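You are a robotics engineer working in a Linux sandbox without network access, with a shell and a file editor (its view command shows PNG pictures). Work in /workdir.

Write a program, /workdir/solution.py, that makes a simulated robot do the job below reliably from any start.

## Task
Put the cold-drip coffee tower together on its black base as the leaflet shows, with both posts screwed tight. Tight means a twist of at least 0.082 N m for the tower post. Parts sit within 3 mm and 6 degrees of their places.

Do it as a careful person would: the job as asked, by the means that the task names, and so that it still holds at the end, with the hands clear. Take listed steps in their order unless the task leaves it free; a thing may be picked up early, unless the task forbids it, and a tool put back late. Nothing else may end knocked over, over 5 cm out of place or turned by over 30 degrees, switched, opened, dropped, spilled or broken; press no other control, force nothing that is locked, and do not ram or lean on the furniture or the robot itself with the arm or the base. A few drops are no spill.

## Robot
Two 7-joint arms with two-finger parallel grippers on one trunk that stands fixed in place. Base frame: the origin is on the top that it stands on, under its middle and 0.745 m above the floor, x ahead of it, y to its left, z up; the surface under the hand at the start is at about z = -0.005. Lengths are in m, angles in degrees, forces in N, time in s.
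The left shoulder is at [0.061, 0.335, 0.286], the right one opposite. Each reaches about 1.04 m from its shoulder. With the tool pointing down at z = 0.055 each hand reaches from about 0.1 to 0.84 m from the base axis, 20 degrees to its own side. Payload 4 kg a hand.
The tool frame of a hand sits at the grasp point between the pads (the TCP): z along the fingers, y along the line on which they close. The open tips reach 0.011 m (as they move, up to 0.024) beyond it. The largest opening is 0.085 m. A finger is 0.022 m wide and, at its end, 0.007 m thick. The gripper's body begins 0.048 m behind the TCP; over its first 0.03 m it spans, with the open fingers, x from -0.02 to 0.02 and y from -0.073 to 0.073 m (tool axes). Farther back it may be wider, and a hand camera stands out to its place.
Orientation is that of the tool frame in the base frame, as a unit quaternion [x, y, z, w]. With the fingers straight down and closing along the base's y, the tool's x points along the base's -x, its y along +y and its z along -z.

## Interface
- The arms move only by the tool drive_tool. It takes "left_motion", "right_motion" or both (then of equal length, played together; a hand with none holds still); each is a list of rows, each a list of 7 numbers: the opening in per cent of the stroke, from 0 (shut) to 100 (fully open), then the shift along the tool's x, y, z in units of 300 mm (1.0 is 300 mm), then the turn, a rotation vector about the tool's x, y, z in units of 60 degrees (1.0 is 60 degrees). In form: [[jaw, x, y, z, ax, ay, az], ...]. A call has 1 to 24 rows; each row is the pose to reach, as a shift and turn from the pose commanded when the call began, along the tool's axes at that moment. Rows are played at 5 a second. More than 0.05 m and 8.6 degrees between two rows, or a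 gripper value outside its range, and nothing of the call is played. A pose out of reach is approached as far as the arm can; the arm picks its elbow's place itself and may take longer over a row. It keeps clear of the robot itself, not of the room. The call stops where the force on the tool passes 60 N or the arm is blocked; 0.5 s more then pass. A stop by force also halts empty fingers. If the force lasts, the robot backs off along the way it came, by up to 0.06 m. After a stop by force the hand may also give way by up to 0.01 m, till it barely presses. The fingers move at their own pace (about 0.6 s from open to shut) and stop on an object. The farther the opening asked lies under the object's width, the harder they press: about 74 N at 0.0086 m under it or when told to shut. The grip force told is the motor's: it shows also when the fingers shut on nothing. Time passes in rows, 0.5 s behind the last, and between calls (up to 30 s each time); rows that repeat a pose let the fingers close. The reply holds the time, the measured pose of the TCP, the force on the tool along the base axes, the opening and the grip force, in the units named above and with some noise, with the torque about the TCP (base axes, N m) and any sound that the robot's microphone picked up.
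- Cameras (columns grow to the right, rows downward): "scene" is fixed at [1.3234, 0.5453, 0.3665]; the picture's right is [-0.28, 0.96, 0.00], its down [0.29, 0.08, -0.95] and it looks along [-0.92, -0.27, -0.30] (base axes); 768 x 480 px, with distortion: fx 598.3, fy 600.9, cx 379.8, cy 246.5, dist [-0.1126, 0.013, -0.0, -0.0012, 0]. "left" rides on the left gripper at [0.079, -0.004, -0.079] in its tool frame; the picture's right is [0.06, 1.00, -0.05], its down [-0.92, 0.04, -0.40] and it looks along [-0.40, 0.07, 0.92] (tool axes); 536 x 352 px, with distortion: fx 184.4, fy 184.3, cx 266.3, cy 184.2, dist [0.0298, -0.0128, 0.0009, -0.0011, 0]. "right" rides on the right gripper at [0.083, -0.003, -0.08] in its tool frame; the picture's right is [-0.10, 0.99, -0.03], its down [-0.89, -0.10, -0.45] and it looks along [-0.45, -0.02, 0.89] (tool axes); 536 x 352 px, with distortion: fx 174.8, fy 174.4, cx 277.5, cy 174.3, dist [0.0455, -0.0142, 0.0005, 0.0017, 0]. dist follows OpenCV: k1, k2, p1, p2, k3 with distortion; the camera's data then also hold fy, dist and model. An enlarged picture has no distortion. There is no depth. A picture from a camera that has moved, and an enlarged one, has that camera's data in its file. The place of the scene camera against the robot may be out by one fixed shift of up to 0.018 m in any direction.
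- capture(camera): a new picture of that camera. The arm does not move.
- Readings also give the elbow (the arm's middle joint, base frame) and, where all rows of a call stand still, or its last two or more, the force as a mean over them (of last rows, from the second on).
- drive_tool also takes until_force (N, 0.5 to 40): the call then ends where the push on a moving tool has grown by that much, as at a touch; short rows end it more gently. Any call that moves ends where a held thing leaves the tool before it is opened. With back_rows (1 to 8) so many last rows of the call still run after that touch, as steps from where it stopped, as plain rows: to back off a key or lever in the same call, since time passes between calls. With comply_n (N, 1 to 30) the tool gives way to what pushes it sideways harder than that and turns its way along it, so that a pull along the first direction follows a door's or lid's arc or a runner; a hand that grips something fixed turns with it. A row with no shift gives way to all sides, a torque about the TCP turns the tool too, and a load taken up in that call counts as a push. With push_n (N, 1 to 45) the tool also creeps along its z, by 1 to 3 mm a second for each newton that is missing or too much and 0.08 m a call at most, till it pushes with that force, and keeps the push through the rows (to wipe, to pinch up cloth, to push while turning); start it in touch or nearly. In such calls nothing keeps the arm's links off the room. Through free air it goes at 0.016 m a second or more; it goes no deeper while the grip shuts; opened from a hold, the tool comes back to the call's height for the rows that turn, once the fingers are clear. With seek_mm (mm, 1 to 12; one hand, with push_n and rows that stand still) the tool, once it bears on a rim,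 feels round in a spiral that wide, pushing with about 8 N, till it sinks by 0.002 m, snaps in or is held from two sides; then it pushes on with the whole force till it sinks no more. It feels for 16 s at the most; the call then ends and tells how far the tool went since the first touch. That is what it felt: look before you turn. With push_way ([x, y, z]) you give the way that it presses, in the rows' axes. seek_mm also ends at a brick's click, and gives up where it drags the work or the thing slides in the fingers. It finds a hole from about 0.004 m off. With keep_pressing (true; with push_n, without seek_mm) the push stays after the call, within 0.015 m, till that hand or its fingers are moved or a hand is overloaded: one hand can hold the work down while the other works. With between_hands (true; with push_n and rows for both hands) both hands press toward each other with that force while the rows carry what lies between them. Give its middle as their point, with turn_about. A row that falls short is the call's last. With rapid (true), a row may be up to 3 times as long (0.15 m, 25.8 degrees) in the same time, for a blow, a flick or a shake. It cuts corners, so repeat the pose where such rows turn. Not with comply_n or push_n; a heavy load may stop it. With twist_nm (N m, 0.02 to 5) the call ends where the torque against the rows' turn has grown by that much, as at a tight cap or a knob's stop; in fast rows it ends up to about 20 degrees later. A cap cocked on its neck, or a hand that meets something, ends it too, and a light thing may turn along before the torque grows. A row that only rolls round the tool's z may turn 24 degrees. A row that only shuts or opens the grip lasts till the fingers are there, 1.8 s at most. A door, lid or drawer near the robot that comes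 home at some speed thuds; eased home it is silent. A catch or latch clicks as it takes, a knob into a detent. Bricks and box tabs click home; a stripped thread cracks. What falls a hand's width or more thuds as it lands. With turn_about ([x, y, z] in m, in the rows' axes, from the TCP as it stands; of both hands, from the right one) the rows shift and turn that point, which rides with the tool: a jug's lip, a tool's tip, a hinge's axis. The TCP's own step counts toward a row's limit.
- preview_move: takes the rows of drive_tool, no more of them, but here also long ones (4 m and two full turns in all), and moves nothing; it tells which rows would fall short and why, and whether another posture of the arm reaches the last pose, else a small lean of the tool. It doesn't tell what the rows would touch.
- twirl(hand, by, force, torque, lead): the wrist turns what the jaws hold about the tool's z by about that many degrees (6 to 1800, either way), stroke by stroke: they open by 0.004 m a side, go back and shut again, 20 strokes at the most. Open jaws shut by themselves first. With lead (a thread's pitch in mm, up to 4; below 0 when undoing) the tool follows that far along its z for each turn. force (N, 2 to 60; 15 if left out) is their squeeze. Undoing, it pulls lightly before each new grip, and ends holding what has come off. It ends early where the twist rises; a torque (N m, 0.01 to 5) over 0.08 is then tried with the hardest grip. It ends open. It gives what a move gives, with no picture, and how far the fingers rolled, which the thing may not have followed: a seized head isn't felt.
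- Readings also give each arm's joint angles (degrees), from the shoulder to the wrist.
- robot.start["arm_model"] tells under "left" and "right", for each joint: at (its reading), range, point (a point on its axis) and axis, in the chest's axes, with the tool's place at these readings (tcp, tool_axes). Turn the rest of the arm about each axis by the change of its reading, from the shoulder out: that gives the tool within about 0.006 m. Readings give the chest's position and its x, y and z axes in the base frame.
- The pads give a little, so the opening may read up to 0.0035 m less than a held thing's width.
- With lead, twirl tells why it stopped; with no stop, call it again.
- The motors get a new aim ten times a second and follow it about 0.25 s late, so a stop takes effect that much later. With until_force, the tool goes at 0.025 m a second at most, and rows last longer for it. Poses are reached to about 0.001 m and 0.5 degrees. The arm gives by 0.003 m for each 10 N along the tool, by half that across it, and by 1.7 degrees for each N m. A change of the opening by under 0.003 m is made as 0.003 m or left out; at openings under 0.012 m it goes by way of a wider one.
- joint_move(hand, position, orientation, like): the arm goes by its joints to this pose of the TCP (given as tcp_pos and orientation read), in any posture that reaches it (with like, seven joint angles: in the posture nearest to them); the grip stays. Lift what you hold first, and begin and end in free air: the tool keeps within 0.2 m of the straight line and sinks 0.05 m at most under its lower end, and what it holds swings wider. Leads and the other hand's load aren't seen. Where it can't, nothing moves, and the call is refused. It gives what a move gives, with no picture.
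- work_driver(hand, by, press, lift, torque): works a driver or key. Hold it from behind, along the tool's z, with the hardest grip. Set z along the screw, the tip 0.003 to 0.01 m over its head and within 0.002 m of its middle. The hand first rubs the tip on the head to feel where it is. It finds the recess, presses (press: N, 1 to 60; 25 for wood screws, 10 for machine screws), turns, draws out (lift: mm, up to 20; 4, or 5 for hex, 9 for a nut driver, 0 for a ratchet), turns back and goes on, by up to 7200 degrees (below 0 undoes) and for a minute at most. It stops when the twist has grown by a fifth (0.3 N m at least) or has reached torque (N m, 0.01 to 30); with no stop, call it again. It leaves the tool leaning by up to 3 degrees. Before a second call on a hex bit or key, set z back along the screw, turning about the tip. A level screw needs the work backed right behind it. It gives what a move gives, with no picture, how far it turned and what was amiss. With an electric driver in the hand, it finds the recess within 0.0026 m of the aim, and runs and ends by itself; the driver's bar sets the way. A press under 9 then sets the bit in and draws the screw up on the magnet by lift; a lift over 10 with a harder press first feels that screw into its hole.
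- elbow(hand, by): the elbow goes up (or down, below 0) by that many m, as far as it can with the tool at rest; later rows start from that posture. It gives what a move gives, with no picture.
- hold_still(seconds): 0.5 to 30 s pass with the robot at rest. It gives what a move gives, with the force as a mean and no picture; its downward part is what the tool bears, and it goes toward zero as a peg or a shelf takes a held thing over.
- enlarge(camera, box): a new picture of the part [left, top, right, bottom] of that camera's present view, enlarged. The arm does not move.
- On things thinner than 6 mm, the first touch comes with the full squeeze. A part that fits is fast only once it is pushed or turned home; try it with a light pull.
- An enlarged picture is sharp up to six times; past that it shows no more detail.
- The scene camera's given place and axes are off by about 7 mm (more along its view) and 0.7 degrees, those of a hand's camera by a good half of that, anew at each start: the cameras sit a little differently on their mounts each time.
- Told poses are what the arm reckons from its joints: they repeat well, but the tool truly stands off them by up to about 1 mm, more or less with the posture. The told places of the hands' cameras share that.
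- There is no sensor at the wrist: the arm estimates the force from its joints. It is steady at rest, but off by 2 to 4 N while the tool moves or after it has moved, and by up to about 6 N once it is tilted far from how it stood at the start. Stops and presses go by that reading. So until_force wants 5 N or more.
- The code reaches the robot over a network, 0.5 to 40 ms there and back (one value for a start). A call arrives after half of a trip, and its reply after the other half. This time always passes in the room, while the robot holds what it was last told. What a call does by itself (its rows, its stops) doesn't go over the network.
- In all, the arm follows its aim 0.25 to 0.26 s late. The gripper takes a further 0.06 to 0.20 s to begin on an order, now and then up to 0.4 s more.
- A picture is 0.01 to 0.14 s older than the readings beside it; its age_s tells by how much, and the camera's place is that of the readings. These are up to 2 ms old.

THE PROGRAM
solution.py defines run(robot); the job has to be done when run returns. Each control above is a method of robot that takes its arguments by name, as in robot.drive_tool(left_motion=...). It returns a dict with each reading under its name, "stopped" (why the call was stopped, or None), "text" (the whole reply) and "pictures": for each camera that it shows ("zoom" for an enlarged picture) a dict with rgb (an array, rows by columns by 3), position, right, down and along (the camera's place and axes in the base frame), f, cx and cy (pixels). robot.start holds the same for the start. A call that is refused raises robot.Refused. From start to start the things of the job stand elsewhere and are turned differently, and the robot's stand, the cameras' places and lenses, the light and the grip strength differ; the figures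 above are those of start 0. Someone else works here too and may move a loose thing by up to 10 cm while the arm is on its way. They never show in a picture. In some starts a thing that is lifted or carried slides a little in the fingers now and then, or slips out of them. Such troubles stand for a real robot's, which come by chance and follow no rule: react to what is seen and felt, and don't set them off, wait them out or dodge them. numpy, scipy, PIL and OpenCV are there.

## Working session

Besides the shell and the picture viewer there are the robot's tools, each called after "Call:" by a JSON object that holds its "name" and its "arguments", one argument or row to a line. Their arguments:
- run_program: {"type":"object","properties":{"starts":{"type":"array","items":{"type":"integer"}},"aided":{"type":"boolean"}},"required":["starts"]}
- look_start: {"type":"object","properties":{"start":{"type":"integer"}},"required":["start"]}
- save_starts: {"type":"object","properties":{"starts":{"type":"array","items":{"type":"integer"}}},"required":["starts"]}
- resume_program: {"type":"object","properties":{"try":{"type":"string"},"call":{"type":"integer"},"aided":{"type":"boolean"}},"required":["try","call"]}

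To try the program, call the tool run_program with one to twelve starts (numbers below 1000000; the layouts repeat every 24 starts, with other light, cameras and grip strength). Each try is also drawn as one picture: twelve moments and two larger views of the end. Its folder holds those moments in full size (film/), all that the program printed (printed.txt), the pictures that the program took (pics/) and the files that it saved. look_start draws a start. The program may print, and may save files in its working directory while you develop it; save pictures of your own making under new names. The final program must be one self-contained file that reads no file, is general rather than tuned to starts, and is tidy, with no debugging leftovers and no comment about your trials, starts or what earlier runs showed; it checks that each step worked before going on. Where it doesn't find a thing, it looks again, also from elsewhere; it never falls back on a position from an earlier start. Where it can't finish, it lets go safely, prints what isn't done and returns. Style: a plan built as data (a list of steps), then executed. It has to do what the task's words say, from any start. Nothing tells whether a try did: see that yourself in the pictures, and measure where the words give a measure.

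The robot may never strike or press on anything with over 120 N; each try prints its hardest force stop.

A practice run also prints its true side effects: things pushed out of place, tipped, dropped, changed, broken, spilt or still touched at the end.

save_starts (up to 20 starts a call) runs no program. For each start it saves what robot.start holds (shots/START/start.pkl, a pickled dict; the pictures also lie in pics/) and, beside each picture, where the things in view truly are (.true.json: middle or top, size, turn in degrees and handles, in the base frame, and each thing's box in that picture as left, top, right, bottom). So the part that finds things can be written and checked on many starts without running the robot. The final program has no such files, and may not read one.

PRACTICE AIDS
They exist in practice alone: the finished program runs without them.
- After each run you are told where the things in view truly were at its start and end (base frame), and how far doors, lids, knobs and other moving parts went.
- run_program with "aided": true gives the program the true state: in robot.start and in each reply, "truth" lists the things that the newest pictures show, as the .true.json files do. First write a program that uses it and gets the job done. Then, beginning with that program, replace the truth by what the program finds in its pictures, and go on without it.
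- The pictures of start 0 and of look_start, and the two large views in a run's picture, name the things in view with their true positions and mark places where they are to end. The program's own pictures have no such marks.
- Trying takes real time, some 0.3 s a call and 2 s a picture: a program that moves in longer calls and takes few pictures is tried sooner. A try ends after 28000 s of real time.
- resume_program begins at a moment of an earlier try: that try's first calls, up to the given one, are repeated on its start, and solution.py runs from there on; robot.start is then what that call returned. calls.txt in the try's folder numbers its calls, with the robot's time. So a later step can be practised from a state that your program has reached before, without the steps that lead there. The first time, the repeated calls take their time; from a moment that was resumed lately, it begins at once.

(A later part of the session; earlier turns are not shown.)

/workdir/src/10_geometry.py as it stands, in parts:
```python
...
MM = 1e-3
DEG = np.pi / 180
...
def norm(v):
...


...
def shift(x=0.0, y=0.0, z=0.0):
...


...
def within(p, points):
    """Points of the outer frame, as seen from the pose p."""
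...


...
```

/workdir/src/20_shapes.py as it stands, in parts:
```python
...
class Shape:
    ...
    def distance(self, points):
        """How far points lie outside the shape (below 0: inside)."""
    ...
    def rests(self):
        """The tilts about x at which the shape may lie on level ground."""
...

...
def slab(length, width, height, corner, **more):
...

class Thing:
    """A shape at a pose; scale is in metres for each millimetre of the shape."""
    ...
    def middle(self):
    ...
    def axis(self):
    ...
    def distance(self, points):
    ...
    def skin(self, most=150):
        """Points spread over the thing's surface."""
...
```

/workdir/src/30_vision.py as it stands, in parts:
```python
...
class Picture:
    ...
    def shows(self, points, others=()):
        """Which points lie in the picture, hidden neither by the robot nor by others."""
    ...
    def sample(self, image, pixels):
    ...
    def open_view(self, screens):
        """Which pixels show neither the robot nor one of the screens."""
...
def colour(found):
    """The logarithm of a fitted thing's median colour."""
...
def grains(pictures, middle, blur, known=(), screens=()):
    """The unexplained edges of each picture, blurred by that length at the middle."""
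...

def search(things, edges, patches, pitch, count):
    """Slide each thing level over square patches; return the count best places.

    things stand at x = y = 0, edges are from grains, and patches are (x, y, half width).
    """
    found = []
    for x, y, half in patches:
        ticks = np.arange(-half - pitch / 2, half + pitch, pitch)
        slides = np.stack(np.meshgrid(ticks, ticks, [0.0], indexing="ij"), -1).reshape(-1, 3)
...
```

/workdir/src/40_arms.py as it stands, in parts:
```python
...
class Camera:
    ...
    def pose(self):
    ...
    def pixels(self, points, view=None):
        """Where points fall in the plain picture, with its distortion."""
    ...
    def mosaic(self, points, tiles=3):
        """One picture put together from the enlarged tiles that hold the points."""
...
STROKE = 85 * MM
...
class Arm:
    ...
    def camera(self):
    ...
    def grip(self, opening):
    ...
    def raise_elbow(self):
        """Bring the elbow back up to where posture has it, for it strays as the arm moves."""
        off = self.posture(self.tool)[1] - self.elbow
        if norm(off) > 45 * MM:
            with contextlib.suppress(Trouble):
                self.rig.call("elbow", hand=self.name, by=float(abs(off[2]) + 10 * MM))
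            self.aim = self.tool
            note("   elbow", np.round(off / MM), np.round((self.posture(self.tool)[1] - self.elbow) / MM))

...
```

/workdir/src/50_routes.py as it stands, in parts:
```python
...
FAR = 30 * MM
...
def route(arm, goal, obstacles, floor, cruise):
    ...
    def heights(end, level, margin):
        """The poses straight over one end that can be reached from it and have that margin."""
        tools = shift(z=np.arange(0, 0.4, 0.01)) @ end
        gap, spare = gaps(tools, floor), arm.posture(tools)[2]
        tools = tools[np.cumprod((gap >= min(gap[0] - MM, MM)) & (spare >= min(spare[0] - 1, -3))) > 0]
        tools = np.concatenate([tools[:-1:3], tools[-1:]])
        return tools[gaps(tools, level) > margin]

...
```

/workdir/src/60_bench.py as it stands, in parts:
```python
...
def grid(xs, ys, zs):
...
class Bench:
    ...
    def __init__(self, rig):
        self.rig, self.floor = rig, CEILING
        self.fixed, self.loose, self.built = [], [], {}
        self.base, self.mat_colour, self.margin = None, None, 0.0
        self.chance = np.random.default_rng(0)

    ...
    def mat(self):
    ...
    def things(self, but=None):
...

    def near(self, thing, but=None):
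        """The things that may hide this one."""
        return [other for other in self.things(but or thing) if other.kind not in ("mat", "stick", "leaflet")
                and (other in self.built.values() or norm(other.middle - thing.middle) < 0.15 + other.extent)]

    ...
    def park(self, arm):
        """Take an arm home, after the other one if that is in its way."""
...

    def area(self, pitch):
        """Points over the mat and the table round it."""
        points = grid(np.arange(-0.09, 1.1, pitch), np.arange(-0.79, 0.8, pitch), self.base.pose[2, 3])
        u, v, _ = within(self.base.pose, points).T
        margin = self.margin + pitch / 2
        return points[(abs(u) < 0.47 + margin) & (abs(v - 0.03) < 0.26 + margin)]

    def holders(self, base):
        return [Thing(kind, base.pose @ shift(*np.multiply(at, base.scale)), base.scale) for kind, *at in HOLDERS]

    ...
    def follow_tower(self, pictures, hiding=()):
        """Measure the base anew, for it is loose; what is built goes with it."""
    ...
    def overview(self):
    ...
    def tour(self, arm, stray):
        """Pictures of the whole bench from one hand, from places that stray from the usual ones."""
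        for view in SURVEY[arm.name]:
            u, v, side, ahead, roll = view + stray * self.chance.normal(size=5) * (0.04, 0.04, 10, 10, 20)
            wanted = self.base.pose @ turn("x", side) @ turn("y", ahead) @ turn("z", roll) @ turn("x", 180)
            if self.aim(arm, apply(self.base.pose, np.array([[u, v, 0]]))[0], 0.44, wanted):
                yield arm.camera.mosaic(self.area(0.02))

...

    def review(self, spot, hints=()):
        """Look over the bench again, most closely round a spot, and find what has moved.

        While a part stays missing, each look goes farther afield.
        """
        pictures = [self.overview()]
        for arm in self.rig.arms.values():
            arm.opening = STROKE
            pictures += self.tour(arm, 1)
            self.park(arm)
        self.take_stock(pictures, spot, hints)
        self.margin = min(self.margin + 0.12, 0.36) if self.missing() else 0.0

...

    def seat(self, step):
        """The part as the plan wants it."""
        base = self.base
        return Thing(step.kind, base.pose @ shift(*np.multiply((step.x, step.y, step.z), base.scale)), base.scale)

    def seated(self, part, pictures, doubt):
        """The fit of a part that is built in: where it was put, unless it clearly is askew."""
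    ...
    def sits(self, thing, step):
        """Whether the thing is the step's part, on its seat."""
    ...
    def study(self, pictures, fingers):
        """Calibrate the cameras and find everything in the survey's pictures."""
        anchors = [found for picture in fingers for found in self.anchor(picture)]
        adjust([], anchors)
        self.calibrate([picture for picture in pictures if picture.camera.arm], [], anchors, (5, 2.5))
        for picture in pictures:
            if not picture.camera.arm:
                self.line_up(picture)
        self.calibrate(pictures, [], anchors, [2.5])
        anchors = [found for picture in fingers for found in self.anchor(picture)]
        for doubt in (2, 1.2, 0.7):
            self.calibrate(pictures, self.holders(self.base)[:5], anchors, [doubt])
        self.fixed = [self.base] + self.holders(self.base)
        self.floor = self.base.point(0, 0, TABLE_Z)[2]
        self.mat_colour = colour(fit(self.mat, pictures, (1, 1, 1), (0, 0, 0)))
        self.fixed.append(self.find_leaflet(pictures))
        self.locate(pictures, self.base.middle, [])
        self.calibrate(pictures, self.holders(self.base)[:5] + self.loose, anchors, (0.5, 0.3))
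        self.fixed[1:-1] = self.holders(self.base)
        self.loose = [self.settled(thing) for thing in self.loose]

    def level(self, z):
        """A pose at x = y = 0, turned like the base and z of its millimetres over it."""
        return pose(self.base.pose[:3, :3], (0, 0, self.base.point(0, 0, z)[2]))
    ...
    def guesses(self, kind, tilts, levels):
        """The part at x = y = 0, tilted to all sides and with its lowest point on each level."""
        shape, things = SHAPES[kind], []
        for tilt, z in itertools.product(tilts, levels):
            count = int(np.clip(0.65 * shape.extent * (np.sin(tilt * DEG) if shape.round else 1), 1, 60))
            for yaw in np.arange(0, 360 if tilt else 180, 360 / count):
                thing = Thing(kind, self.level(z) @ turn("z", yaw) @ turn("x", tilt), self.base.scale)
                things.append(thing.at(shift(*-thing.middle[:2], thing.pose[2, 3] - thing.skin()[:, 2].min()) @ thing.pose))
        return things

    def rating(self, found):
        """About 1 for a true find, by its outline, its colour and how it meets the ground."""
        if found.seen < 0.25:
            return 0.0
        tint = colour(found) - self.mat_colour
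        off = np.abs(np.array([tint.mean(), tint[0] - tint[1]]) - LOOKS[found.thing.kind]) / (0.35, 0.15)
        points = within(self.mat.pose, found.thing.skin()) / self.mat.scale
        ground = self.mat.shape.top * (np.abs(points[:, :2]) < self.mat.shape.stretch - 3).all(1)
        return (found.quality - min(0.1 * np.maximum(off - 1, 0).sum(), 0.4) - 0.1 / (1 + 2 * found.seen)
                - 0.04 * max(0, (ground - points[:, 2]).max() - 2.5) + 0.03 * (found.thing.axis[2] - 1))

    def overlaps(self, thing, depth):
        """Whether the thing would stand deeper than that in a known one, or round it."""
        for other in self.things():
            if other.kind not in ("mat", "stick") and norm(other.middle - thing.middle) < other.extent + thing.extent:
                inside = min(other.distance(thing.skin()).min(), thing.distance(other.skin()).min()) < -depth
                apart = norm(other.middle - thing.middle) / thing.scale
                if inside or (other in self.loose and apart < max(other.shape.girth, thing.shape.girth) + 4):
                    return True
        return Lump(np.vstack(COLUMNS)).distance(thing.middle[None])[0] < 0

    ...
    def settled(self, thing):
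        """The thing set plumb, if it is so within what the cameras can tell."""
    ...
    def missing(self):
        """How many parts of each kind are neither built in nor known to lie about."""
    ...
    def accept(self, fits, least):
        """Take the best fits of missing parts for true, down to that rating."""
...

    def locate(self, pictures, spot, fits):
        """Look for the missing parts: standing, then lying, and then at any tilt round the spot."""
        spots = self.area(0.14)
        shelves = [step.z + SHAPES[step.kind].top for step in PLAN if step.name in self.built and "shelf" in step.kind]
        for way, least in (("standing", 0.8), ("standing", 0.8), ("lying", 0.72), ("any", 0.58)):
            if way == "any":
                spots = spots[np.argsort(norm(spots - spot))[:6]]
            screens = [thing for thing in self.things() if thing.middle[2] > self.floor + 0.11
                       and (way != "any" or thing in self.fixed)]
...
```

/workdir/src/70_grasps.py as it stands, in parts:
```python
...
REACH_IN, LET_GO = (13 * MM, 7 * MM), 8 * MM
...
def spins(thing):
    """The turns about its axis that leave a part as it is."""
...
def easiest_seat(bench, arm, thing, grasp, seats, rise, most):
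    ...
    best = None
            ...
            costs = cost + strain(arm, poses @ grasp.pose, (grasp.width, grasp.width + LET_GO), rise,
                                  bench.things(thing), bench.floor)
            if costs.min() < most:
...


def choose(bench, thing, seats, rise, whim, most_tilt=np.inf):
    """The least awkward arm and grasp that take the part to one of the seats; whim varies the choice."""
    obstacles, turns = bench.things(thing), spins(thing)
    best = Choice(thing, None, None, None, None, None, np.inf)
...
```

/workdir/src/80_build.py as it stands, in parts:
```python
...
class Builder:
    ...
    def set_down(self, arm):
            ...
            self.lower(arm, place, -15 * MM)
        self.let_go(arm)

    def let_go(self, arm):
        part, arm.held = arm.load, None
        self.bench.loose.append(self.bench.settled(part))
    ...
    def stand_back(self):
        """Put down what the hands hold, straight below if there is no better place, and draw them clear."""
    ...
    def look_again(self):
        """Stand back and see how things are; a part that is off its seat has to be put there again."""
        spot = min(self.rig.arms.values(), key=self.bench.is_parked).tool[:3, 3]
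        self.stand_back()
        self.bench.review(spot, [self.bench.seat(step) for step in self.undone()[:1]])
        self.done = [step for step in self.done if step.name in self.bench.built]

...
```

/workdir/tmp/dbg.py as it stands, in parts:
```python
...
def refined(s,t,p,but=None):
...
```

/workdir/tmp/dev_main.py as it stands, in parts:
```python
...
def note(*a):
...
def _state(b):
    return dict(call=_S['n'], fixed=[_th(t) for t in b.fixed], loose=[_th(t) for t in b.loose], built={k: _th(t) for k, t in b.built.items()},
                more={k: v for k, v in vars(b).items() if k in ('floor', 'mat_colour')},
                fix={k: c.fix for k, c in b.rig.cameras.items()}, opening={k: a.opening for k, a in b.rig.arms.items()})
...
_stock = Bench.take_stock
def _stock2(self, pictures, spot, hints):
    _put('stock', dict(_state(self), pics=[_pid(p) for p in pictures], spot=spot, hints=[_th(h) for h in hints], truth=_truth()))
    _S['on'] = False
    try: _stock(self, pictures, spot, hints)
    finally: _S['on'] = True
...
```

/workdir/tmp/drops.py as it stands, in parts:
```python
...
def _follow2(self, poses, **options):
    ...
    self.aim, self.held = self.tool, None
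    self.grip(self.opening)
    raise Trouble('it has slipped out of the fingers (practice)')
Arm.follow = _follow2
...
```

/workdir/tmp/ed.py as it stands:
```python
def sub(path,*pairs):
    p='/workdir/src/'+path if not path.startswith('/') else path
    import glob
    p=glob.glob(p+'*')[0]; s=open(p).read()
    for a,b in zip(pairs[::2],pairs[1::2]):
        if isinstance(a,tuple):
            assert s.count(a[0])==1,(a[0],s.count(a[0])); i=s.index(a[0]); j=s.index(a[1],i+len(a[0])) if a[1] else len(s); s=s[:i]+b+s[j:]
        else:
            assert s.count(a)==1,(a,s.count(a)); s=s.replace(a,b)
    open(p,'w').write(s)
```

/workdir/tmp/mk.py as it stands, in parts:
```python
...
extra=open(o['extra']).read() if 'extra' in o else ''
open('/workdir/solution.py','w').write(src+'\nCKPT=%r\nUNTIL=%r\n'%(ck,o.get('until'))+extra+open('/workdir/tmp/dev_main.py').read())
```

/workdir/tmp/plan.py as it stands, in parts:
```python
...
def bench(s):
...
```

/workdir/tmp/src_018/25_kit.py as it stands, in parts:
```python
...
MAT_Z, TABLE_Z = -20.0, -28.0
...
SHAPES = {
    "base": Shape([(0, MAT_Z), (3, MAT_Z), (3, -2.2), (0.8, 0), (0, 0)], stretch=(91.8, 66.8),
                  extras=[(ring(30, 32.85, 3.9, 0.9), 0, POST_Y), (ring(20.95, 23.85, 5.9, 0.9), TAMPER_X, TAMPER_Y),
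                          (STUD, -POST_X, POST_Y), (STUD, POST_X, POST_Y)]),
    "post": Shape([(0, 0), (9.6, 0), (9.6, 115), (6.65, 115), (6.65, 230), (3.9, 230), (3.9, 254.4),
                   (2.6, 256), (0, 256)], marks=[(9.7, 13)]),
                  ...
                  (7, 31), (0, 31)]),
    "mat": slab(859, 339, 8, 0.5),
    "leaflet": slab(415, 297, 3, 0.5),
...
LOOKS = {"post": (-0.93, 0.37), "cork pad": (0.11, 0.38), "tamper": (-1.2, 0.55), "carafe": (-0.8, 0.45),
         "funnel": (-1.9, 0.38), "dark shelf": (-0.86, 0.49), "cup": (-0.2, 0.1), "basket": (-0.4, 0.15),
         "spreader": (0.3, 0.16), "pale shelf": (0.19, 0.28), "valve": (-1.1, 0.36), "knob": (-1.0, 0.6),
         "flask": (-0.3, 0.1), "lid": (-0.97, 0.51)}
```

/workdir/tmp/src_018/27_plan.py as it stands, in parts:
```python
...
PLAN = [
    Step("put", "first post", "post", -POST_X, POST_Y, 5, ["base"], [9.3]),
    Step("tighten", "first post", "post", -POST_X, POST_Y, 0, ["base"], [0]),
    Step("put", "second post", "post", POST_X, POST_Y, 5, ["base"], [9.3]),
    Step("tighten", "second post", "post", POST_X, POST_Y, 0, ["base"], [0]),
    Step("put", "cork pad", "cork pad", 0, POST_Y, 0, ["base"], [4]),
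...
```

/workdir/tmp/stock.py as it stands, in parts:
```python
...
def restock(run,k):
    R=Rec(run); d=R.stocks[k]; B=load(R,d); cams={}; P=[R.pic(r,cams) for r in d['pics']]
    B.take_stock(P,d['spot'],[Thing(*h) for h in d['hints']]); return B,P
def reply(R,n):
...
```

View /workdir/tmp/a.png

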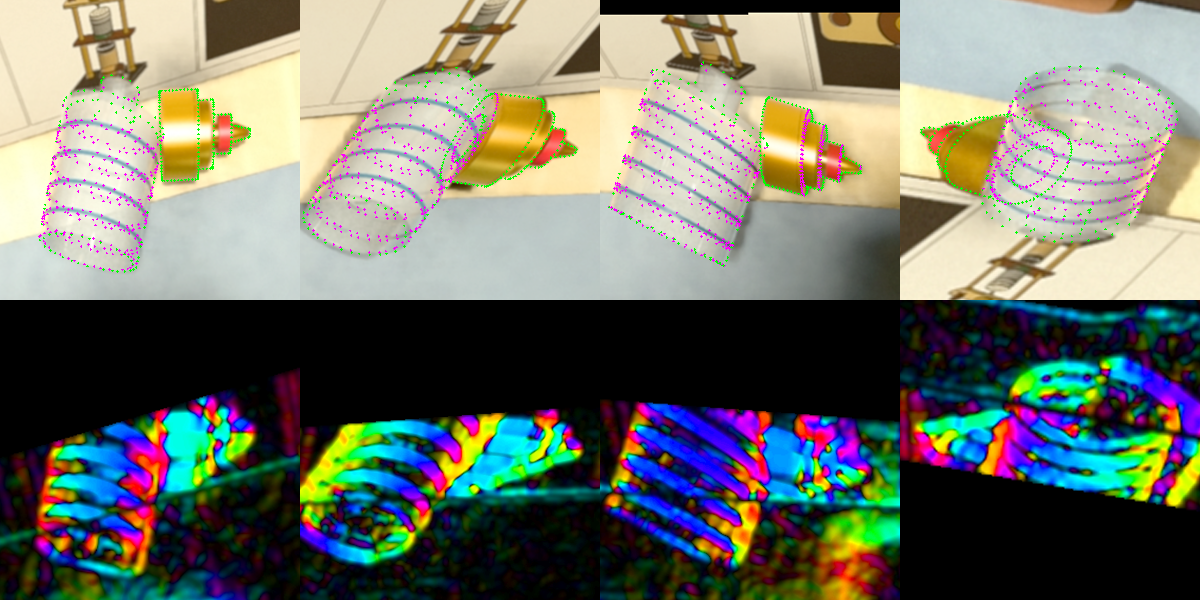

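```bash
cd /workdir/tmp && cat > t.py <<'E'
from ed import sub
sub('25_','''    "mat": slab(''','''    "shade": slab(172, 56, 115, 10.5),
    "mat": slab(''')
sub('40_','if norm(off) > 45 * MM:','if norm(off) > 70 * MM:')
sub('50_','''        tools = tools[np.cumprod((gap >= min(gap[0] - MM, MM)) & (spare >= min(spare[0] - 1, -3))) > 0]
''','''        least = np.clip(np.maximum.accumulate(gap) - MM, -MM if end is goal else -FAR, MM)
        tools = tools[np.cumprod((gap >= least) & (spare >= min(spare[0] - 1, -3))) > 0]
''')
sub('70_','''                                  bench.things(thing), bench.floor)''','''                                  bench.obstacles(thing), bench.floor)''',
'obstacles, turns = bench.things(thing), spins(thing)','obstacles, turns = bench.obstacles(thing), spins(thing)')
sub('30_','''def search(things''','''def bustle(edges, points, screens):
    """How thick the unexplained edges lie round each point in most views; straight lines count less."""
    views = []
    for picture, grain in edges.items():
        grain = grain * np.abs(grain) * picture.open_view(screens)
        layers = np.dstack([grain != 0, np.abs(grain), grain.real, grain.imag])
        layers = cv2.GaussianBlur(layers, (0, 0), 12 * MM * picture.f / np.percentile(norm(picture.eye - points), 30))
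        share, total, real, imag = picture.sample(layers, picture.pixels(points)[None])[0].T
        thick = (total - 0.6 * np.hypot(real, imag)) / (share + 0.1)
        views.append(np.ma.masked_where((share < 0.3) | ~picture.shows(points), thick))
    views = np.ma.stack(views)
    return np.ma.median(views, axis=0).filled(0) * np.minimum(views.count(0) / 3, 1) ** 2


def search(things''')
sub('60_',
'self.base, self.mat_colour, self.margin = None, None, 0.0','self.base, self.mat_colour, self.clutter = None, None, 0.0',
'''    def near(self''','''    def obstacles(self, but=None):
        """The things, and the room under the built shelves, which no hand reaches from above."""
        return self.things(but) + [Thing("shade", thing.pose @ shift(z=-SHAPES["shade"].top * thing.scale), thing.scale)
                                   for thing in self.built.values() if not thing.shape.round]

    def near(self''',
('    def area(self','    def holders'),'''    def area(self, pitch, margin=0.0):
        """Points over the mat and the table round it."""
        points = grid(np.arange(-0.09, 1.1, pitch), np.arange(-0.79, 0.8, pitch), self.base.pose[2, 3])
        u, v, _ = within(self.base.pose, points).T
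        return points[np.maximum(abs(u) - 0.47, abs(v - 0.03) - 0.26) < margin + pitch / 2]

''',
'arm.camera.mosaic(self.area(0.02))','arm.camera.mosaic(self.area(0.02, 0.1 + 0.1 * stray))',
('    def review(','    def seat('),'''    def review(self, stray, hints):
        """Look over the bench again and find what has moved; hints are parts where they may well be."""
        pictures = [self.overview()]
        for arm in self.rig.arms.values():
            arm.opening = STROKE
            pictures += self.tour(arm, stray)
            self.park(arm)
        self.take_stock(pictures, hints)

    def take_stock(self, pictures, hints):
        self.follow_tower(pictures)
        known = [self.refined(thing, pictures, thing) for thing in self.loose]
        for step in reversed(PLAN):
            if step.name in self.built and step.kind != "post" and self.is_on_top(self.built[step.name]):
                found = self.seated(self.built[step.name], pictures, 0.3 * MM)
                if found.seen > 0.8 and (found.quality < 0.55 or not self.sits(found.thing, step)):
                    note("DISPLACED", step.name, found.quality, found.seen)
                    hints = hints + [self.built.pop(step.name)]
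        self.loose = []
        self.accept(known, 0.8)
        self.locate(pictures, hints, known + [self.refined(hint, pictures) for hint in hints])

    def is_on_top(self, part):
        """Whether nothing is built over the part."""
        return not any(other.middle[2] > part.middle[2] and norm((other.middle - part.middle)[:2]) < part.extent
                       for other in self.built.values() if other.kind != "post")

''',
'''        self.locate(pictures, self.base.middle, [])
''','''        self.locate(pictures, [], [])
''',
'''        self.loose = [self.settled(thing) for thing in self.loose]
''','''        self.loose = [self.settled(thing) for thing in self.loose]
        if not self.missing():
            self.clutter = bustle(self.unexplained(pictures), self.area(0.01, np.inf), [])
''',
'np.sin(tilt * DEG) if shape.round else 1), 1, 60))','np.sin(tilt * DEG) if shape.round else 1), 1, 90))',
'np.clip(0.65 * shape.extent','np.clip(0.8 * shape.extent',
('        tint = colour(found)','    def overlaps'),'''        thing, tint = found.thing, colour(found) - self.mat_colour
        off = np.abs(np.array([tint.mean(), tint[0] - tint[1]]) - LOOKS[thing.kind]) / (0.35, 0.15)
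        odd = min(np.maximum(off - 1, 0).sum(), 4) * (0.1 if thing.axis[2] > 0.9 else 0.04)
        points = thing.skin(300)
        on_mat = (np.abs(within(self.mat.pose, points)[:, :2]) < (self.mat.shape.stretch - 3) * thing.scale).all(1)
        gaps = [max(0, other.distance(points).min()) for other in self.things()
                if norm(other.middle - thing.middle) < other.extent + thing.extent]
        gap = min([(points[:, 2] - self.floor - on_mat * self.mat.shape.top * thing.scale).min()] + gaps)
        return (found.quality - odd - np.clip(40 * abs(gap) - 0.1, 0, 0.4) - 0.1 / (1 + 2 * found.seen)
                + 0.03 * (thing.axis[2] - 1))

''',
'its colour and how it meets the ground','its colour and whether it rests on something',
('    def locate(',''),'''    def unexplained(self, pictures):
        screens = [thing for thing in self.fixed + self.loose if thing.shape.round or thing.kind == "leaflet"]
        return grains(pictures, self.base.middle, 2 * MM, self.things(), screens)

    def clues(self, edges):
        """Places (x, y, levels) where something unknown seems to lie, the likeliest first."""
        points = self.area(0.01, np.inf)
        thick = bustle(edges, points, [thing for thing in self.built.values() if thing.middle[2] > self.floor + 0.06])
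        thick = (thick - 0.8 * self.clutter) / (1 + (self.mat.distance(points) / 0.2) ** 2)
        while thick.max() > 0:
            point = points[thick.argmax()]
            note("   clue", np.round(point[:2] / MM), 100 * thick.max())
            thick[norm(points - point) < 45 * MM] = 0
            yield *point[:2], [TABLE_Z, MAT_Z, MAT_Z + 10, 0]

    def candidates(self, kind, edges, tilts, levels, patches, count):
        """Fits of the part at its best few places."""
        pitch = (4 if SHAPES[kind].extent < 70 else 6) * MM
        places = search(self.guesses(kind, tilts, levels), edges, patches, pitch, 25)
        places = [place for place in places if not self.overlaps(place, 7 * MM)][:count]
        return [self.refined(place, list(edges)) for place in places]

    def locate(self, pictures, hints, fits):
        """Look for the missing parts: standing anywhere, then lying or at any tilt where there are clues."""
        patches = [(x, y, 0.07) for x, y, _ in self.area(0.14)]
        for _ in range(2):
            edges = self.missing() and self.unexplained(pictures)
            for kind, count in self.missing().items():
                levels = [MAT_Z, TABLE_Z if SHAPES[kind].round else MAT_Z + 12]
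                fits = fits + self.candidates(kind, edges, [0], levels, patches, 3 + 2 * count)
            self.accept(fits, 0.8)
        seats = [(*hint.middle[:2], within(self.base.pose, hint.pose[:3, 3])[2] / hint.scale + np.arange(0, 45, 7))
                 for hint in hints]
        for count, any_tilt in ((4, False), (4, False), (5, True), (16, False)):
            edges = self.missing() and self.unexplained(pictures)
            for x, y, levels in edges and [*itertools.islice(self.clues(edges), count), *seats]:
                for kind in self.missing():
                    shape = SHAPES[kind]
                    tilts = range(0, 181, 12) if any_tilt else [0, 12, 90, *shape.rests()]
                    fits = fits + self.candidates(kind, edges, set(tilts), levels, [(x, y, 0.02 + 0.4 * MM * shape.extent)], 5)
                self.accept(fits, 0.75)
        self.accept(fits, 0.58)


''')
sub('80_','''        spot = min(self.rig.arms.values(), key=self.bench.is_parked).tool[:3, 3]
        self.stand_back()
        self.bench.review(spot, [''','''        self.stand_back()
        self.bench.review(1 + min(self.attempt, 4) / 3, [''',
'''                self.let_go(arm)
            self.bench.park(arm)''','''                self.let_go(arm)
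            if arm.width > arm.opening + 2 * MM:
                arm.grip(arm.width + LET_GO)
            self.bench.park(arm)''')
sub('/workdir/tmp/dev_main.py','def _stock2(self, pictures, spot, hints):','def _stock2(self, pictures, hints):','spot=spot, ','','_stock(self, pictures, spot, hints)','_stock(self, pictures, hints)',"('floor', 'mat_colour')","('floor', 'mat_colour', 'clutter')")
sub('/workdir/tmp/stock.py',"B.take_stock(P,d['spot'],","B.take_stock(P,")
sub('/workdir/tmp/drops.py',"    self.grip(self.opening)\n","    self.grip(self.opening + 13 * MM)\n")
E
python t.py; cat > t2.py <<'E'
from stock import *
import lib
def redo(run,k):
    L=[]; lib.note=lambda *a:L.append(a); t0=time.time(); B,P=restock(run,k); out=[]; first=[i for i,a in enumerate(L) if a[0]=='   clue']
    for a in L[first[0]:] if first else []:
        if a[0]=='found': out.append('FOUND %s %.2f %s %.0f'%a[1:])
        if a[0]=='   clue' and len(out)<4: out.append('%s %.1f'%a[1:])
    print(run,k,'%.0fs'%(time.time()-t0),*out,[a for a in L if a[0]=='DISPLACED'],dict(B.missing()),flush=True)
if __name__=='__main__':
  for run,k in eval(sys.argv[1]): redo(run,k)
E
python t2.py "[('018_start1',3),('018_start1',1),('018_start20',1)]" > o0 & python t2.py "[('020_start1',0)]" ; wait; cat o0
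```

```text
020_start1 0 119s [260. -80.] 21.6 [70. 20.] 14.7 [350.  10.] 14.1 [ 450. -100.] 12.2 FOUND flask 0.90 [ 287. -104.   30.] 77 [] {}
018_start1 3 13s [80. 30.] 14.7 [50. 70.] 13.3 [440. -90.] 12.1 [120. 360.] 12.0 FOUND flask 0.91 [78. 59. 25.] 90 [] {}
018_start1 1 11s [90. 30.] 15.5 [120. 360.] 14.0 [90. 80.] 14.0 [ 920. -130.] 10.0 FOUND flask 0.91 [78. 59. 25.] 90 [] {}
018_start20 1 9s [] {}
```

```bash
cd /workdir && wc -l src/* && cat src/10_geometry* src/20_shapes* src/25_kit* src/27_plan*
```

```text
   106 src/10_geometry.py
   222 src/20_shapes.py
    50 src/25_kit.py
    28 src/27_plan.py
   318 src/30_vision.py
   310 src/40_arms.py
   110 src/50_routes.py
   393 src/60_bench.py
   112 src/70_grasps.py
   372 src/80_build.py
    14 src/90_run.py
  2035 total
"""Builds the cold-drip coffee tower on its base, in the order of the leaflet.

The hands' cameras survey the bench and are calibrated on the base.  Things are
found and measured by fitting outlines of their shapes to edges in the
pictures.  PLAN lists the steps; each one picks a part, measures it in the
fingers, sets it on its seat under a force guard and checks how it sits.

Poses are 4 x 4 matrices in the robot's base frame.  Lengths are in metres,
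except in the tables of shapes, which are in millimetres.
"""
import contextlib
import itertools
from collections import Counter, namedtuple

import cv2
import numpy as np
from scipy import ndimage
from scipy.spatial.distance import cdist
from scipy.spatial.transform import Rotation

MM = 1e-3
DEG = np.pi / 180
UP = np.array([0.0, 0.0, 1.0])


class Trouble(Exception):
    """A step has not worked out."""


# ---------------------------------------------------------------- geometry

def norm(v):
    return np.linalg.norm(v, axis=-1)


def unit(v):
    return v / np.maximum(norm(v), 1e-12)[..., None]


def dot(a, b):
    return np.einsum("...i,...i->...", a, b)


def angle(a, b):
    """The angle between two directions, in degrees."""
    return np.arccos(np.clip(dot(unit(a), unit(b)), -1, 1)) / DEG


def pose(axes=np.eye(3), at=(0, 0, 0)):
    shape = np.broadcast_shapes(np.shape(axes)[:-2], np.shape(at)[:-1])
    out = np.zeros(shape + (4, 4))
    out[..., :3, :3], out[..., :3, 3], out[..., 3, 3] = axes, at, 1
    return out


def shift(x=0.0, y=0.0, z=0.0):
    return pose(at=np.stack(np.broadcast_arrays(x, y, z), -1))


def turn(axis, degrees):
    """A turn, or an array of turns, about "x", "y" or "z"."""
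    i, j = {"x": (1, 2), "y": (2, 0), "z": (0, 1)}[axis]
    a = np.asarray(degrees) * DEG
    out = np.tile(np.eye(4), a.shape + (1, 1))
    out[..., i, i] = out[..., j, j] = np.cos(a)
    out[..., j, i], out[..., i, j] = np.sin(a), -np.sin(a)
    return out


def inv(p):
    return np.linalg.inv(p)


def apply(p, points):
    """Points given in the pose (or poses) p, in the outer frame."""
    return points @ np.swapaxes(p[..., :3, :3], -1, -2) + p[..., None, :3, 3]


def within(p, points):
    """Points of the outer frame, as seen from the pose p."""
    return (points - p[:3, 3]) @ p[:3, :3]


def nudged(p, step):
    """The pose shifted by step[:3] and turned about its origin by step[3:]."""
    return pose(Rotation.from_rotvec(step[3:]).as_matrix() @ p[:3, :3], p[:3, 3] + step[:3])


def step_between(a, b):
    """The step with which nudged(a, step) is b."""
    return np.r_[b[:3, 3] - a[:3, 3], Rotation.from_matrix(b[:3, :3] @ a[:3, :3].T).as_rotvec()]


def line(a, b, stride):
    """Poses that lead from a to b, no more than stride and 8 degrees apart."""
    step = step_between(a, b)
    count = int(max(norm(step[:3]) / stride, norm(step[3:]) / (8 * DEG))) + 1
    return np.array([nudged(a, step * k / count) for k in range(1, count + 1)])


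def aligned(p, axis):
    """The pose turned by the least that lays its z along axis."""
    way = unit(np.cross(p[:3, 2], axis) + 1e-9 * p[:3, 0])
    return nudged(p, np.r_[0, 0, 0, way * angle(p[:3, 2], axis) * DEG])


# ------------------------------------------------------------------ shapes

class Shape:
    """A profile of (radius, height) points turned about z.

    stretch draws it out to a rounded slab, bores are (x, radius) of holes
    through it, marks are painted circles, and extras are (shape, x, y) of
    pieces that stand on it.  Nothing is hidden behind a clear shape.
    """
    CELL, RIM, SPACING = 0.25, 12.0, 2.0

    def __init__(self, profile, stretch=(0, 0), bores=(), marks=(), extras=(), clear=False):
        self.profile, self.stretch = np.array(profile, float), np.array(stretch, float)
        self.bores, self.extras, self.clear = bores, extras, clear
        self.round = not self.stretch.any()
        self.foot, self.top = self.profile[:, 1].min(), self.profile[:, 1].max()
        self.radius = self.profile[:, 0].max() + norm(self.stretch)
        self.girth = self.profile[:, 0].max() + self.stretch[1]
        self.middle = np.array([0, 0, (self.foot + self.top) / 2])
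        self.extent = np.hypot(self.radius, (self.top - self.foot) / 2)
        edges = [self._edges(self.profile, self.stretch)]
        for r, z in marks:
            edges.append(self._circle(r, z, (1, 0), (1, 0), self.stretch))
        for x, r in bores:
            wall = np.array([(r + 1, self.top), (r, self.top), (r, self.foot), (r + 1, self.foot)])
            edges.append(self._edges(wall, np.zeros(2)) + np.r_[x, np.zeros(12)])
        edges += [shape.edges + np.r_[x, y, np.zeros(11)] for shape, x, y in extras]
        self.edges = np.vstack(edges)
        order = np.arange(len(self.edges)) * 0.618034 % 1 / (1 + 3 * self.edges[:, 12])
        self.skin = self.edges[np.argsort(order), :3]
        self._corner = np.array([0, self.foot - self.RIM])
        self._field = self._distance_field()

    def _circle(self, r, z, face_a, face_b, stretch):
        """Rows of (point, tangent, normals of both faces, 1) round the shape."""
        count = 4 * max(2, round(np.pi / 2 * r / self.SPACING))
        a = (np.arange(count) + 0.5) * 2 * np.pi / count
        out = np.c_[np.cos(a), np.sin(a)]
        xy = r * out + np.sign(out) * stretch
        for way in np.array([(1, 0), (0, 1), (-1, 0), (0, -1)]):
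            count = int(2 * abs(way[::-1]) @ stretch / self.SPACING)
            along = (np.arange(count)[:, None] + 0.5) / max(count, 1) * 2 - 1
            xy = np.vstack([xy, way * (stretch + r) + along * way[::-1] * stretch])
            out = np.vstack([out, np.tile(way, (count, 1))])
        one = np.ones(len(xy))
        return np.c_[xy, z * one, -out[:, 1], out[:, 0], 0 * one,
                     face_a[0] * out, face_a[1] * one, face_b[0] * out, face_b[1] * one, one]

    def _edges(self, profile, stretch):
        """The profile's corners, and lines on its walls that show only in outline."""
        runs = np.diff(profile, axis=0)
        faces = unit(runs[:, ::-1] * (1, -1))
        rows = [self._circle(*corner, a, b, stretch)
                for corner, a, b in zip(profile[1:], faces, faces[1:])]
        spin = turn("z", np.arange(2.5, 360, 5))[:, :3, :3]
        half = turn("z", 2.5)[:3, :3]
        for start, run, face in zip(profile, runs, faces):
            count = round(norm(run) / self.SPACING) if face[0] > 0.05 else 0
            normal = np.insert(face, 1, 0)
            for k in range(count):
                points = spin @ np.insert(start + run * (k + 0.5) / count, 1, 0)
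                points[:, :2] += np.sign(points[:, :2]) * stretch
                rows.append(np.c_[points, spin @ np.insert(unit(run), 1, 0), spin @ half @ normal,
                                  spin @ half.T @ normal, np.zeros(len(spin))])
        return np.vstack(rows)

    def _distance_field(self):
        size = (self.profile.max(0) + self.RIM - self._corner) / self.CELL
        solid = np.zeros(size[::-1].astype(int) + 1, np.uint8)
        corners = np.round((self.profile - self._corner) / self.CELL).astype(np.int32)
        cv2.fillPoly(solid, [corners], 1)
        inside = np.maximum(ndimage.distance_transform_edt(solid) - 1, 0)
        return ((ndimage.distance_transform_edt(1 - solid) - inside) * self.CELL).T

    def distance(self, points):
        """How far points lie outside the shape (below 0: inside)."""
        out = np.maximum(np.abs(points[..., :2]) - self.stretch, 0)
        r = np.hypot(out[..., 0], out[..., 1]) / self.CELL
        z = (points[..., 2] - self._corner[1]) / self.CELL
        i, j = np.minimum(r, self._field.shape[0] - 1), np.clip(z, 0, self._field.shape[1] - 1)
        far = self._field[(i + 0.5).astype(int), (j + 0.5).astype(int)]
        far = far + np.hypot(r - i, z - j) * self.CELL
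        for x, radius in self.bores:
            far = np.maximum(far, radius - np.hypot(points[..., 0] - x, points[..., 1]))
        for shape, x, y in self.extras:
            far = np.minimum(far, shape.distance(points - (x, y, 0)))
        return far

    def rests(self):
        """The tilts about x at which the shape may lie on level ground."""
        half = self.profile + (self.stretch[1], 0)
        hull = cv2.convexHull(np.vstack([half, half * (-1, 1)]).astype(np.float32))[:, 0].astype(float)
        tilts = [np.arctan2(side[1], side[0]) / DEG for side in np.roll(hull, -1, axis=0) - hull
                 if side[1] >= 0 and norm(side) > 12.5]
        return list({round(tilt / 15): tilt for tilt in tilts if tilt > 30}.values())

    def walls(self):
        """Places (radius, height) spread over the upright outer walls."""
        return [(r, z) for (r, low), (out, high) in zip(self.profile, self.profile[1:]) if r == out and high >= low + 3
                for z in np.linspace(low, high, 2 * int((high - low) / 18) + 3)[1::2]]

    def outline(self, eye, most):
        """Up to most edge points that show from eye: points, tangents, weights."""
        edges = self.edges
        sight = eye - edges[:, :3]
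        a, b = dot(sight, edges[:, 6:9]) > 0, dot(sight, edges[:, 9:12]) > 0
        weight = np.where(a != b, 1.0, 0.5 * edges[:, 12] * (a | self.clear))
        shown = np.flatnonzero(weight)
        shown = shown[np.argsort(np.arange(len(shown)) * 0.618034 % 1)[:most * 3 // 2]]
        if not self.clear:
            steps = np.geomspace(1, min(2 * self.extent, 80), 28)[:, None, None]
            rays = edges[shown, :3] + steps * unit(sight[shown])
            shown = shown[self.distance(rays).min(0) > -0.2]
        shown = shown[:most]
        return edges[shown, :3], edges[shown, 3:6], weight[shown]


class Wires:
    """Straight edges that always show, mirrored in y."""

    def __init__(self, lines):
        lines = np.concatenate([lines, np.multiply(lines, (1, -1, 1))])
        runs = [np.linspace(a, b, 3 + round(norm(b - a) / 1.5))[1:-1] for a, b in lines]
        self.points = np.vstack(runs)
        self.tangents = unit(np.vstack([np.gradient(run, axis=0) for run in runs]))
        self.middle, self.extent = np.zeros(3), norm(self.points).max()

    def outline(self, eye, most):
        return self.points, self.tangents, np.ones(len(self.points))


def ring(inner, outer, height, bevel=0.0):
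    lip = [(inner + bevel, height)] if bevel else []
    return Shape([(inner, 0), (outer, 0), (outer, height), *lip, (inner, height - bevel), (inner, 0), (outer, 0)])


def slab(length, width, height, corner, **more):
    return Shape([(0, 0), (corner, 0), (corner, height), (0, height)],
                 stretch=(length / 2 - corner, width / 2 - corner), **more)


class Thing:
    """A shape at a pose; scale is in metres for each millimetre of the shape."""

    def __init__(self, kind, place, scale):
        self.kind, self.shape, self.pose, self.scale = kind, SHAPES[kind], place, scale

    def at(self, place):
        return Thing(self.kind, place, self.scale)

    def flipped(self):
        return self.at(self.pose @ shift(z=self.shape.top * self.scale) @ turn("x", 180))

    def point(self, x, y, z):
        return apply(self.pose, np.array([[x, y, z]]) * self.scale)[0]

    @property
    def middle(self):
        return self.point(*self.shape.middle)

    @property
    def axis(self):
        return self.pose[:3, 2]

    @property
    def extent(self):
        return self.shape.extent * self.scale

    @property
    def bounds(self):
        points = self.skin()
        return points.min(0) - 3 * MM, points.max(0) + 3 * MM

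    def distance(self, points):
        return self.shape.distance(within(self.pose, points) / self.scale) * self.scale

    def skin(self, most=150):
        """Points spread over the thing's surface."""
        return apply(self.pose, self.shape.skin[:most] * self.scale)

    def outline(self, eye, most):
        points, tangents, weight = self.shape.outline(within(self.pose, eye) / self.scale, most)
        return apply(self.pose, points * self.scale), tangents @ self.pose[:3, :3].T, weight

    def hides(self, points, eye):
        """Which of the points this thing hides from eye."""
        sight = unit(eye - points)
        along = dot(self.middle - points, sight)
        near = norm(points + np.maximum(along, 0)[:, None] * sight - self.middle) < self.extent
        if self.shape.clear or not near.any():
            return np.zeros(len(points), bool)
        steps = along[near] + np.arange(-self.extent, self.extent, 4 * MM)[:, None]
        steps = np.clip(steps, 2 * MM, norm(eye - points[near]))
        near[near] = self.distance(points[near] + steps[..., None] * sight[near]).min(0) < 0
        return near


class Group:
    """Things that are fitted as one body; its pose tells how far they have moved."""
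    scale = 1.0

    def __init__(self, things, place=np.eye(4)):
        self.things, self.pose = things, place
        self.members = [thing.at(place @ thing.pose) for thing in things]
        self.middle = np.mean([thing.middle for thing in self.members], axis=0)
        self.extent = max(thing.extent for thing in things)

    def at(self, place):
        return Group(self.things, place)

    def outline(self, eye, most):
        outlines = []
        for thing in self.members:
            outline = thing.outline(eye, most)
            for other in self.members:
                if other is not thing:
                    shown = ~other.hides(outline[0], eye)
                    outline = [column[shown] for column in outline]
            outlines.append(outline)
        return [np.concatenate(columns) for columns in zip(*outlines)]


POST_X, POST_Y = 66.0, -25.0
TAMPER_X, TAMPER_Y = -60.0, 40.0
MAT_Z, TABLE_Z = -20.0, -28.0
STUD = Shape([(0, 0), (2.95, 0), (2.95, 12.9), (2, 13.9), (0, 13.9)])
SHAPES = {
    "base": Shape([(0, MAT_Z), (3, MAT_Z), (3, -2.2), (0.8, 0), (0, 0)], stretch=(91.8, 66.8),
                  extras=[(ring(30, 32.85, 3.9, 0.9), 0, POST_Y), (ring(20.95, 23.85, 5.9, 0.9), TAMPER_X, TAMPER_Y),
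                          (STUD, -POST_X, POST_Y), (STUD, POST_X, POST_Y)]),
    "post": Shape([(0, 0), (9.6, 0), (9.6, 115), (6.65, 115), (6.65, 230), (3.9, 230), (3.9, 254.4),
                   (2.6, 256), (0, 256)], marks=[(9.7, 13)]),
    "cork pad": Shape([(0, 0), (27, 0), (28.9, 1.8), (28.9, 13), (27.9, 14), (0, 14)]),
    "tamper": Shape([(0, 0), (20, 0), (20, 8), (7.6, 8), (7.6, 29.5), (13.9, 36), (13.9, 49.4), (9, 56), (0, 56)]),
    "carafe": Shape([(0, 0), (26, 0), (26.9, 1.2), (26.9, 68), (24.4, 68), (24.4, 4), (0, 4)], clear=True),
    "funnel": Shape([(4.8, 0), (23.8, 0), (23.8, 8), (27.9, 8), (27.9, 20), (23.8, 20), (4.8, 3.4), (4.8, 0)]),
    "dark shelf": slab(172, 56, 8, 10.5, bores=[(-POST_X, 7), (0, 16.6), (POST_X, 7)]),
    "cup": Shape([(0, 0), (16, 0), (16, 15.3), (27, 15.3), (27, 66), (25, 66), (25, 17.7), (0, 17.7)],
                 marks=[(27.2, 19.5), (27.2, 31.4)], clear=True),
    "basket": Shape([(0, 0), (22, 0), (23.5, 2), (23.5, 40), (28, 40), (28, 52), (23, 52), (22, 2.5), (0, 2.5)]),
    "spreader": Shape([(0, 0), (22, 0), (22, 8), (26.9, 8), (26.9, 18), (0, 18)]),
    "pale shelf": slab(172, 56, 8, 10.5, bores=[(-POST_X, 4.1), (0, 16.5), (POST_X, 4.1)]),
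    "valve": Shape([(0, 0), (1.8, 0), (4.2, 11), (9, 11), (9, 21), (15.9, 21), (15.9, 29.5), (20.8, 29.5),
                    (20.8, 50), (11.3, 50), (11.1, 33.5), (0, 33.5)]),
    "knob": Shape([(0, 0), (10.9, 0), (10.9, 17.7), (10, 22.5), (5.9, 27), (0, 27)]),
    "flask": Shape([(0, 0), (10.5, 0), (10.5, 17), (28, 17), (28, 85), (25.7, 85), (25.7, 20.3), (0, 20.3)],
                   marks=[(28.2, 32.2 + 14 * k + edge) for k in range(4) for edge in (-1.2, 1.2)], clear=True),
    "lid": Shape([(0, 0), (25, 0), (25, 8), (29, 8), (29, 11.5), (27.1, 14.3), (9.8, 14.3), (9.8, 27.7),
                  (7, 31), (0, 31)]),
    "shade": slab(172, 56, 115, 10.5),
    "mat": slab(859, 339, 8, 0.5),
    "leaflet": slab(415, 297, 3, 0.5),
    "stand": ring(10.8, 16.8, 39.4),
    "sleeve": ring(16.6, 22.9, 33),
    "collar": ring(11.2, 19.9, 19),
    "stick": slab(10, 71, 11.5, 0.5),
    "pads": Wires([[(10.7, y, -26.5), (10.7, y, 8)] for y in (42.87, 44.4, 49.52)]
                  + [[(-11.2, 42.87, -26.5), (-11.2, 42.87, 8)], [(-8, 42.87, 10.9), (8, 42.87, 10.9)],
                     [(-11.2, 42.87, -26.54), (10.7, 42.87, -26.54)], [(9.3, 42.87, 9.5), (9.3, 49.52, 9.5)],
                     [(10.7, 42.87, -26.54), (10.7, 49.52, -26.54)]]),
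}
HOLDERS = [("mat", 0, 30, TABLE_Z), ("stand", 200, -85, MAT_Z), ("stand", 290, -85, MAT_Z),
           ("collar", -250, -60, MAT_Z), ("sleeve", -330, 45, MAT_Z),
           ("stick", 228, 40, MAT_Z), ("stick", 312, 40, MAT_Z), ("stick", 228, 150, MAT_Z), ("stick", 312, 150, MAT_Z)]
TWO_SIDED = ("cork pad", "dark shelf", "pale shelf")
# Brightness and redness of each part, as logarithms against the mat.
LOOKS = {"post": (-0.93, 0.37), "cork pad": (0.11, 0.38), "tamper": (-1.2, 0.55), "carafe": (-0.8, 0.45),
         "funnel": (-1.9, 0.38), "dark shelf": (-0.86, 0.49), "cup": (-0.2, 0.1), "basket": (-0.4, 0.15),
         "spreader": (0.3, 0.16), "pale shelf": (0.19, 0.28), "valve": (-1.1, 0.36), "knob": (-1.0, 0.6),
         "flask": (-0.3, 0.1), "lid": (-0.97, 0.51)}


# -------------------------------------------------------------------- plan

# The builder's action on a part, whose place is (x, y, z) on the base and is found by the
# guides.  On its way down it passes rims at these heights, and may be let go so far short.
Step = namedtuple("Step", "action name kind x y z guides rims short", defaults=[(0,)])
POSTS = ("first post", "second post")
PLAN = [
    Step("put", "first post", "post", -POST_X, POST_Y, 5, ["base"], [9.3]),
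    Step("tighten", "first post", "post", -POST_X, POST_Y, 0, ["base"], [0]),
    Step("put", "second post", "post", POST_X, POST_Y, 5, ["base"], [9.3]),
    Step("tighten", "second post", "post", POST_X, POST_Y, 0, ["base"], [0]),
    Step("put", "cork pad", "cork pad", 0, POST_Y, 0, ["base"], [4]),
    Step("put", "tamper", "tamper", TAMPER_X, TAMPER_Y, 0, ["base"], [5]),
    Step("put", "carafe", "carafe", 0, POST_Y, 14, ["base", "cork pad"], [0]),
    Step("put", "funnel", "funnel", 0, POST_Y, 74, ["carafe"], [8]),
    Step("put", "dark shelf", "dark shelf", 0, POST_Y, 115, POSTS, [141, 115], (0, 4, 8, 16, 32)),
    Step("put", "cup", "cup", 0, POST_Y, 107.7, ["dark shelf"], [15.3]),
    Step("put", "basket", "basket", 0, POST_Y, 133.7, ["cup"], [40]),
    Step("put", "spreader", "spreader", 0, POST_Y, 177.7, ["basket"], [8]),
    Step("put", "pale shelf", "pale shelf", 0, POST_Y, 230, POSTS, [26]),
    Step("put", "valve", "valve", 0, POST_Y, 208.5, ["pale shelf"], [29.5, 8.5]),
    Step("put", "first knob", "knob", -POST_X, POST_Y, 238, ["first post", "pale shelf"], [18]),
    Step("put", "second knob", "knob", POST_X, POST_Y, 238, ["second post", "pale shelf"], [18]),
    Step("put", "flask", "flask", 0, POST_Y, 241.5, ["valve"], [17]),
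    Step("put", "lid", "lid", 0, POST_Y, 318.5, ["flask"], [8]),
]
```

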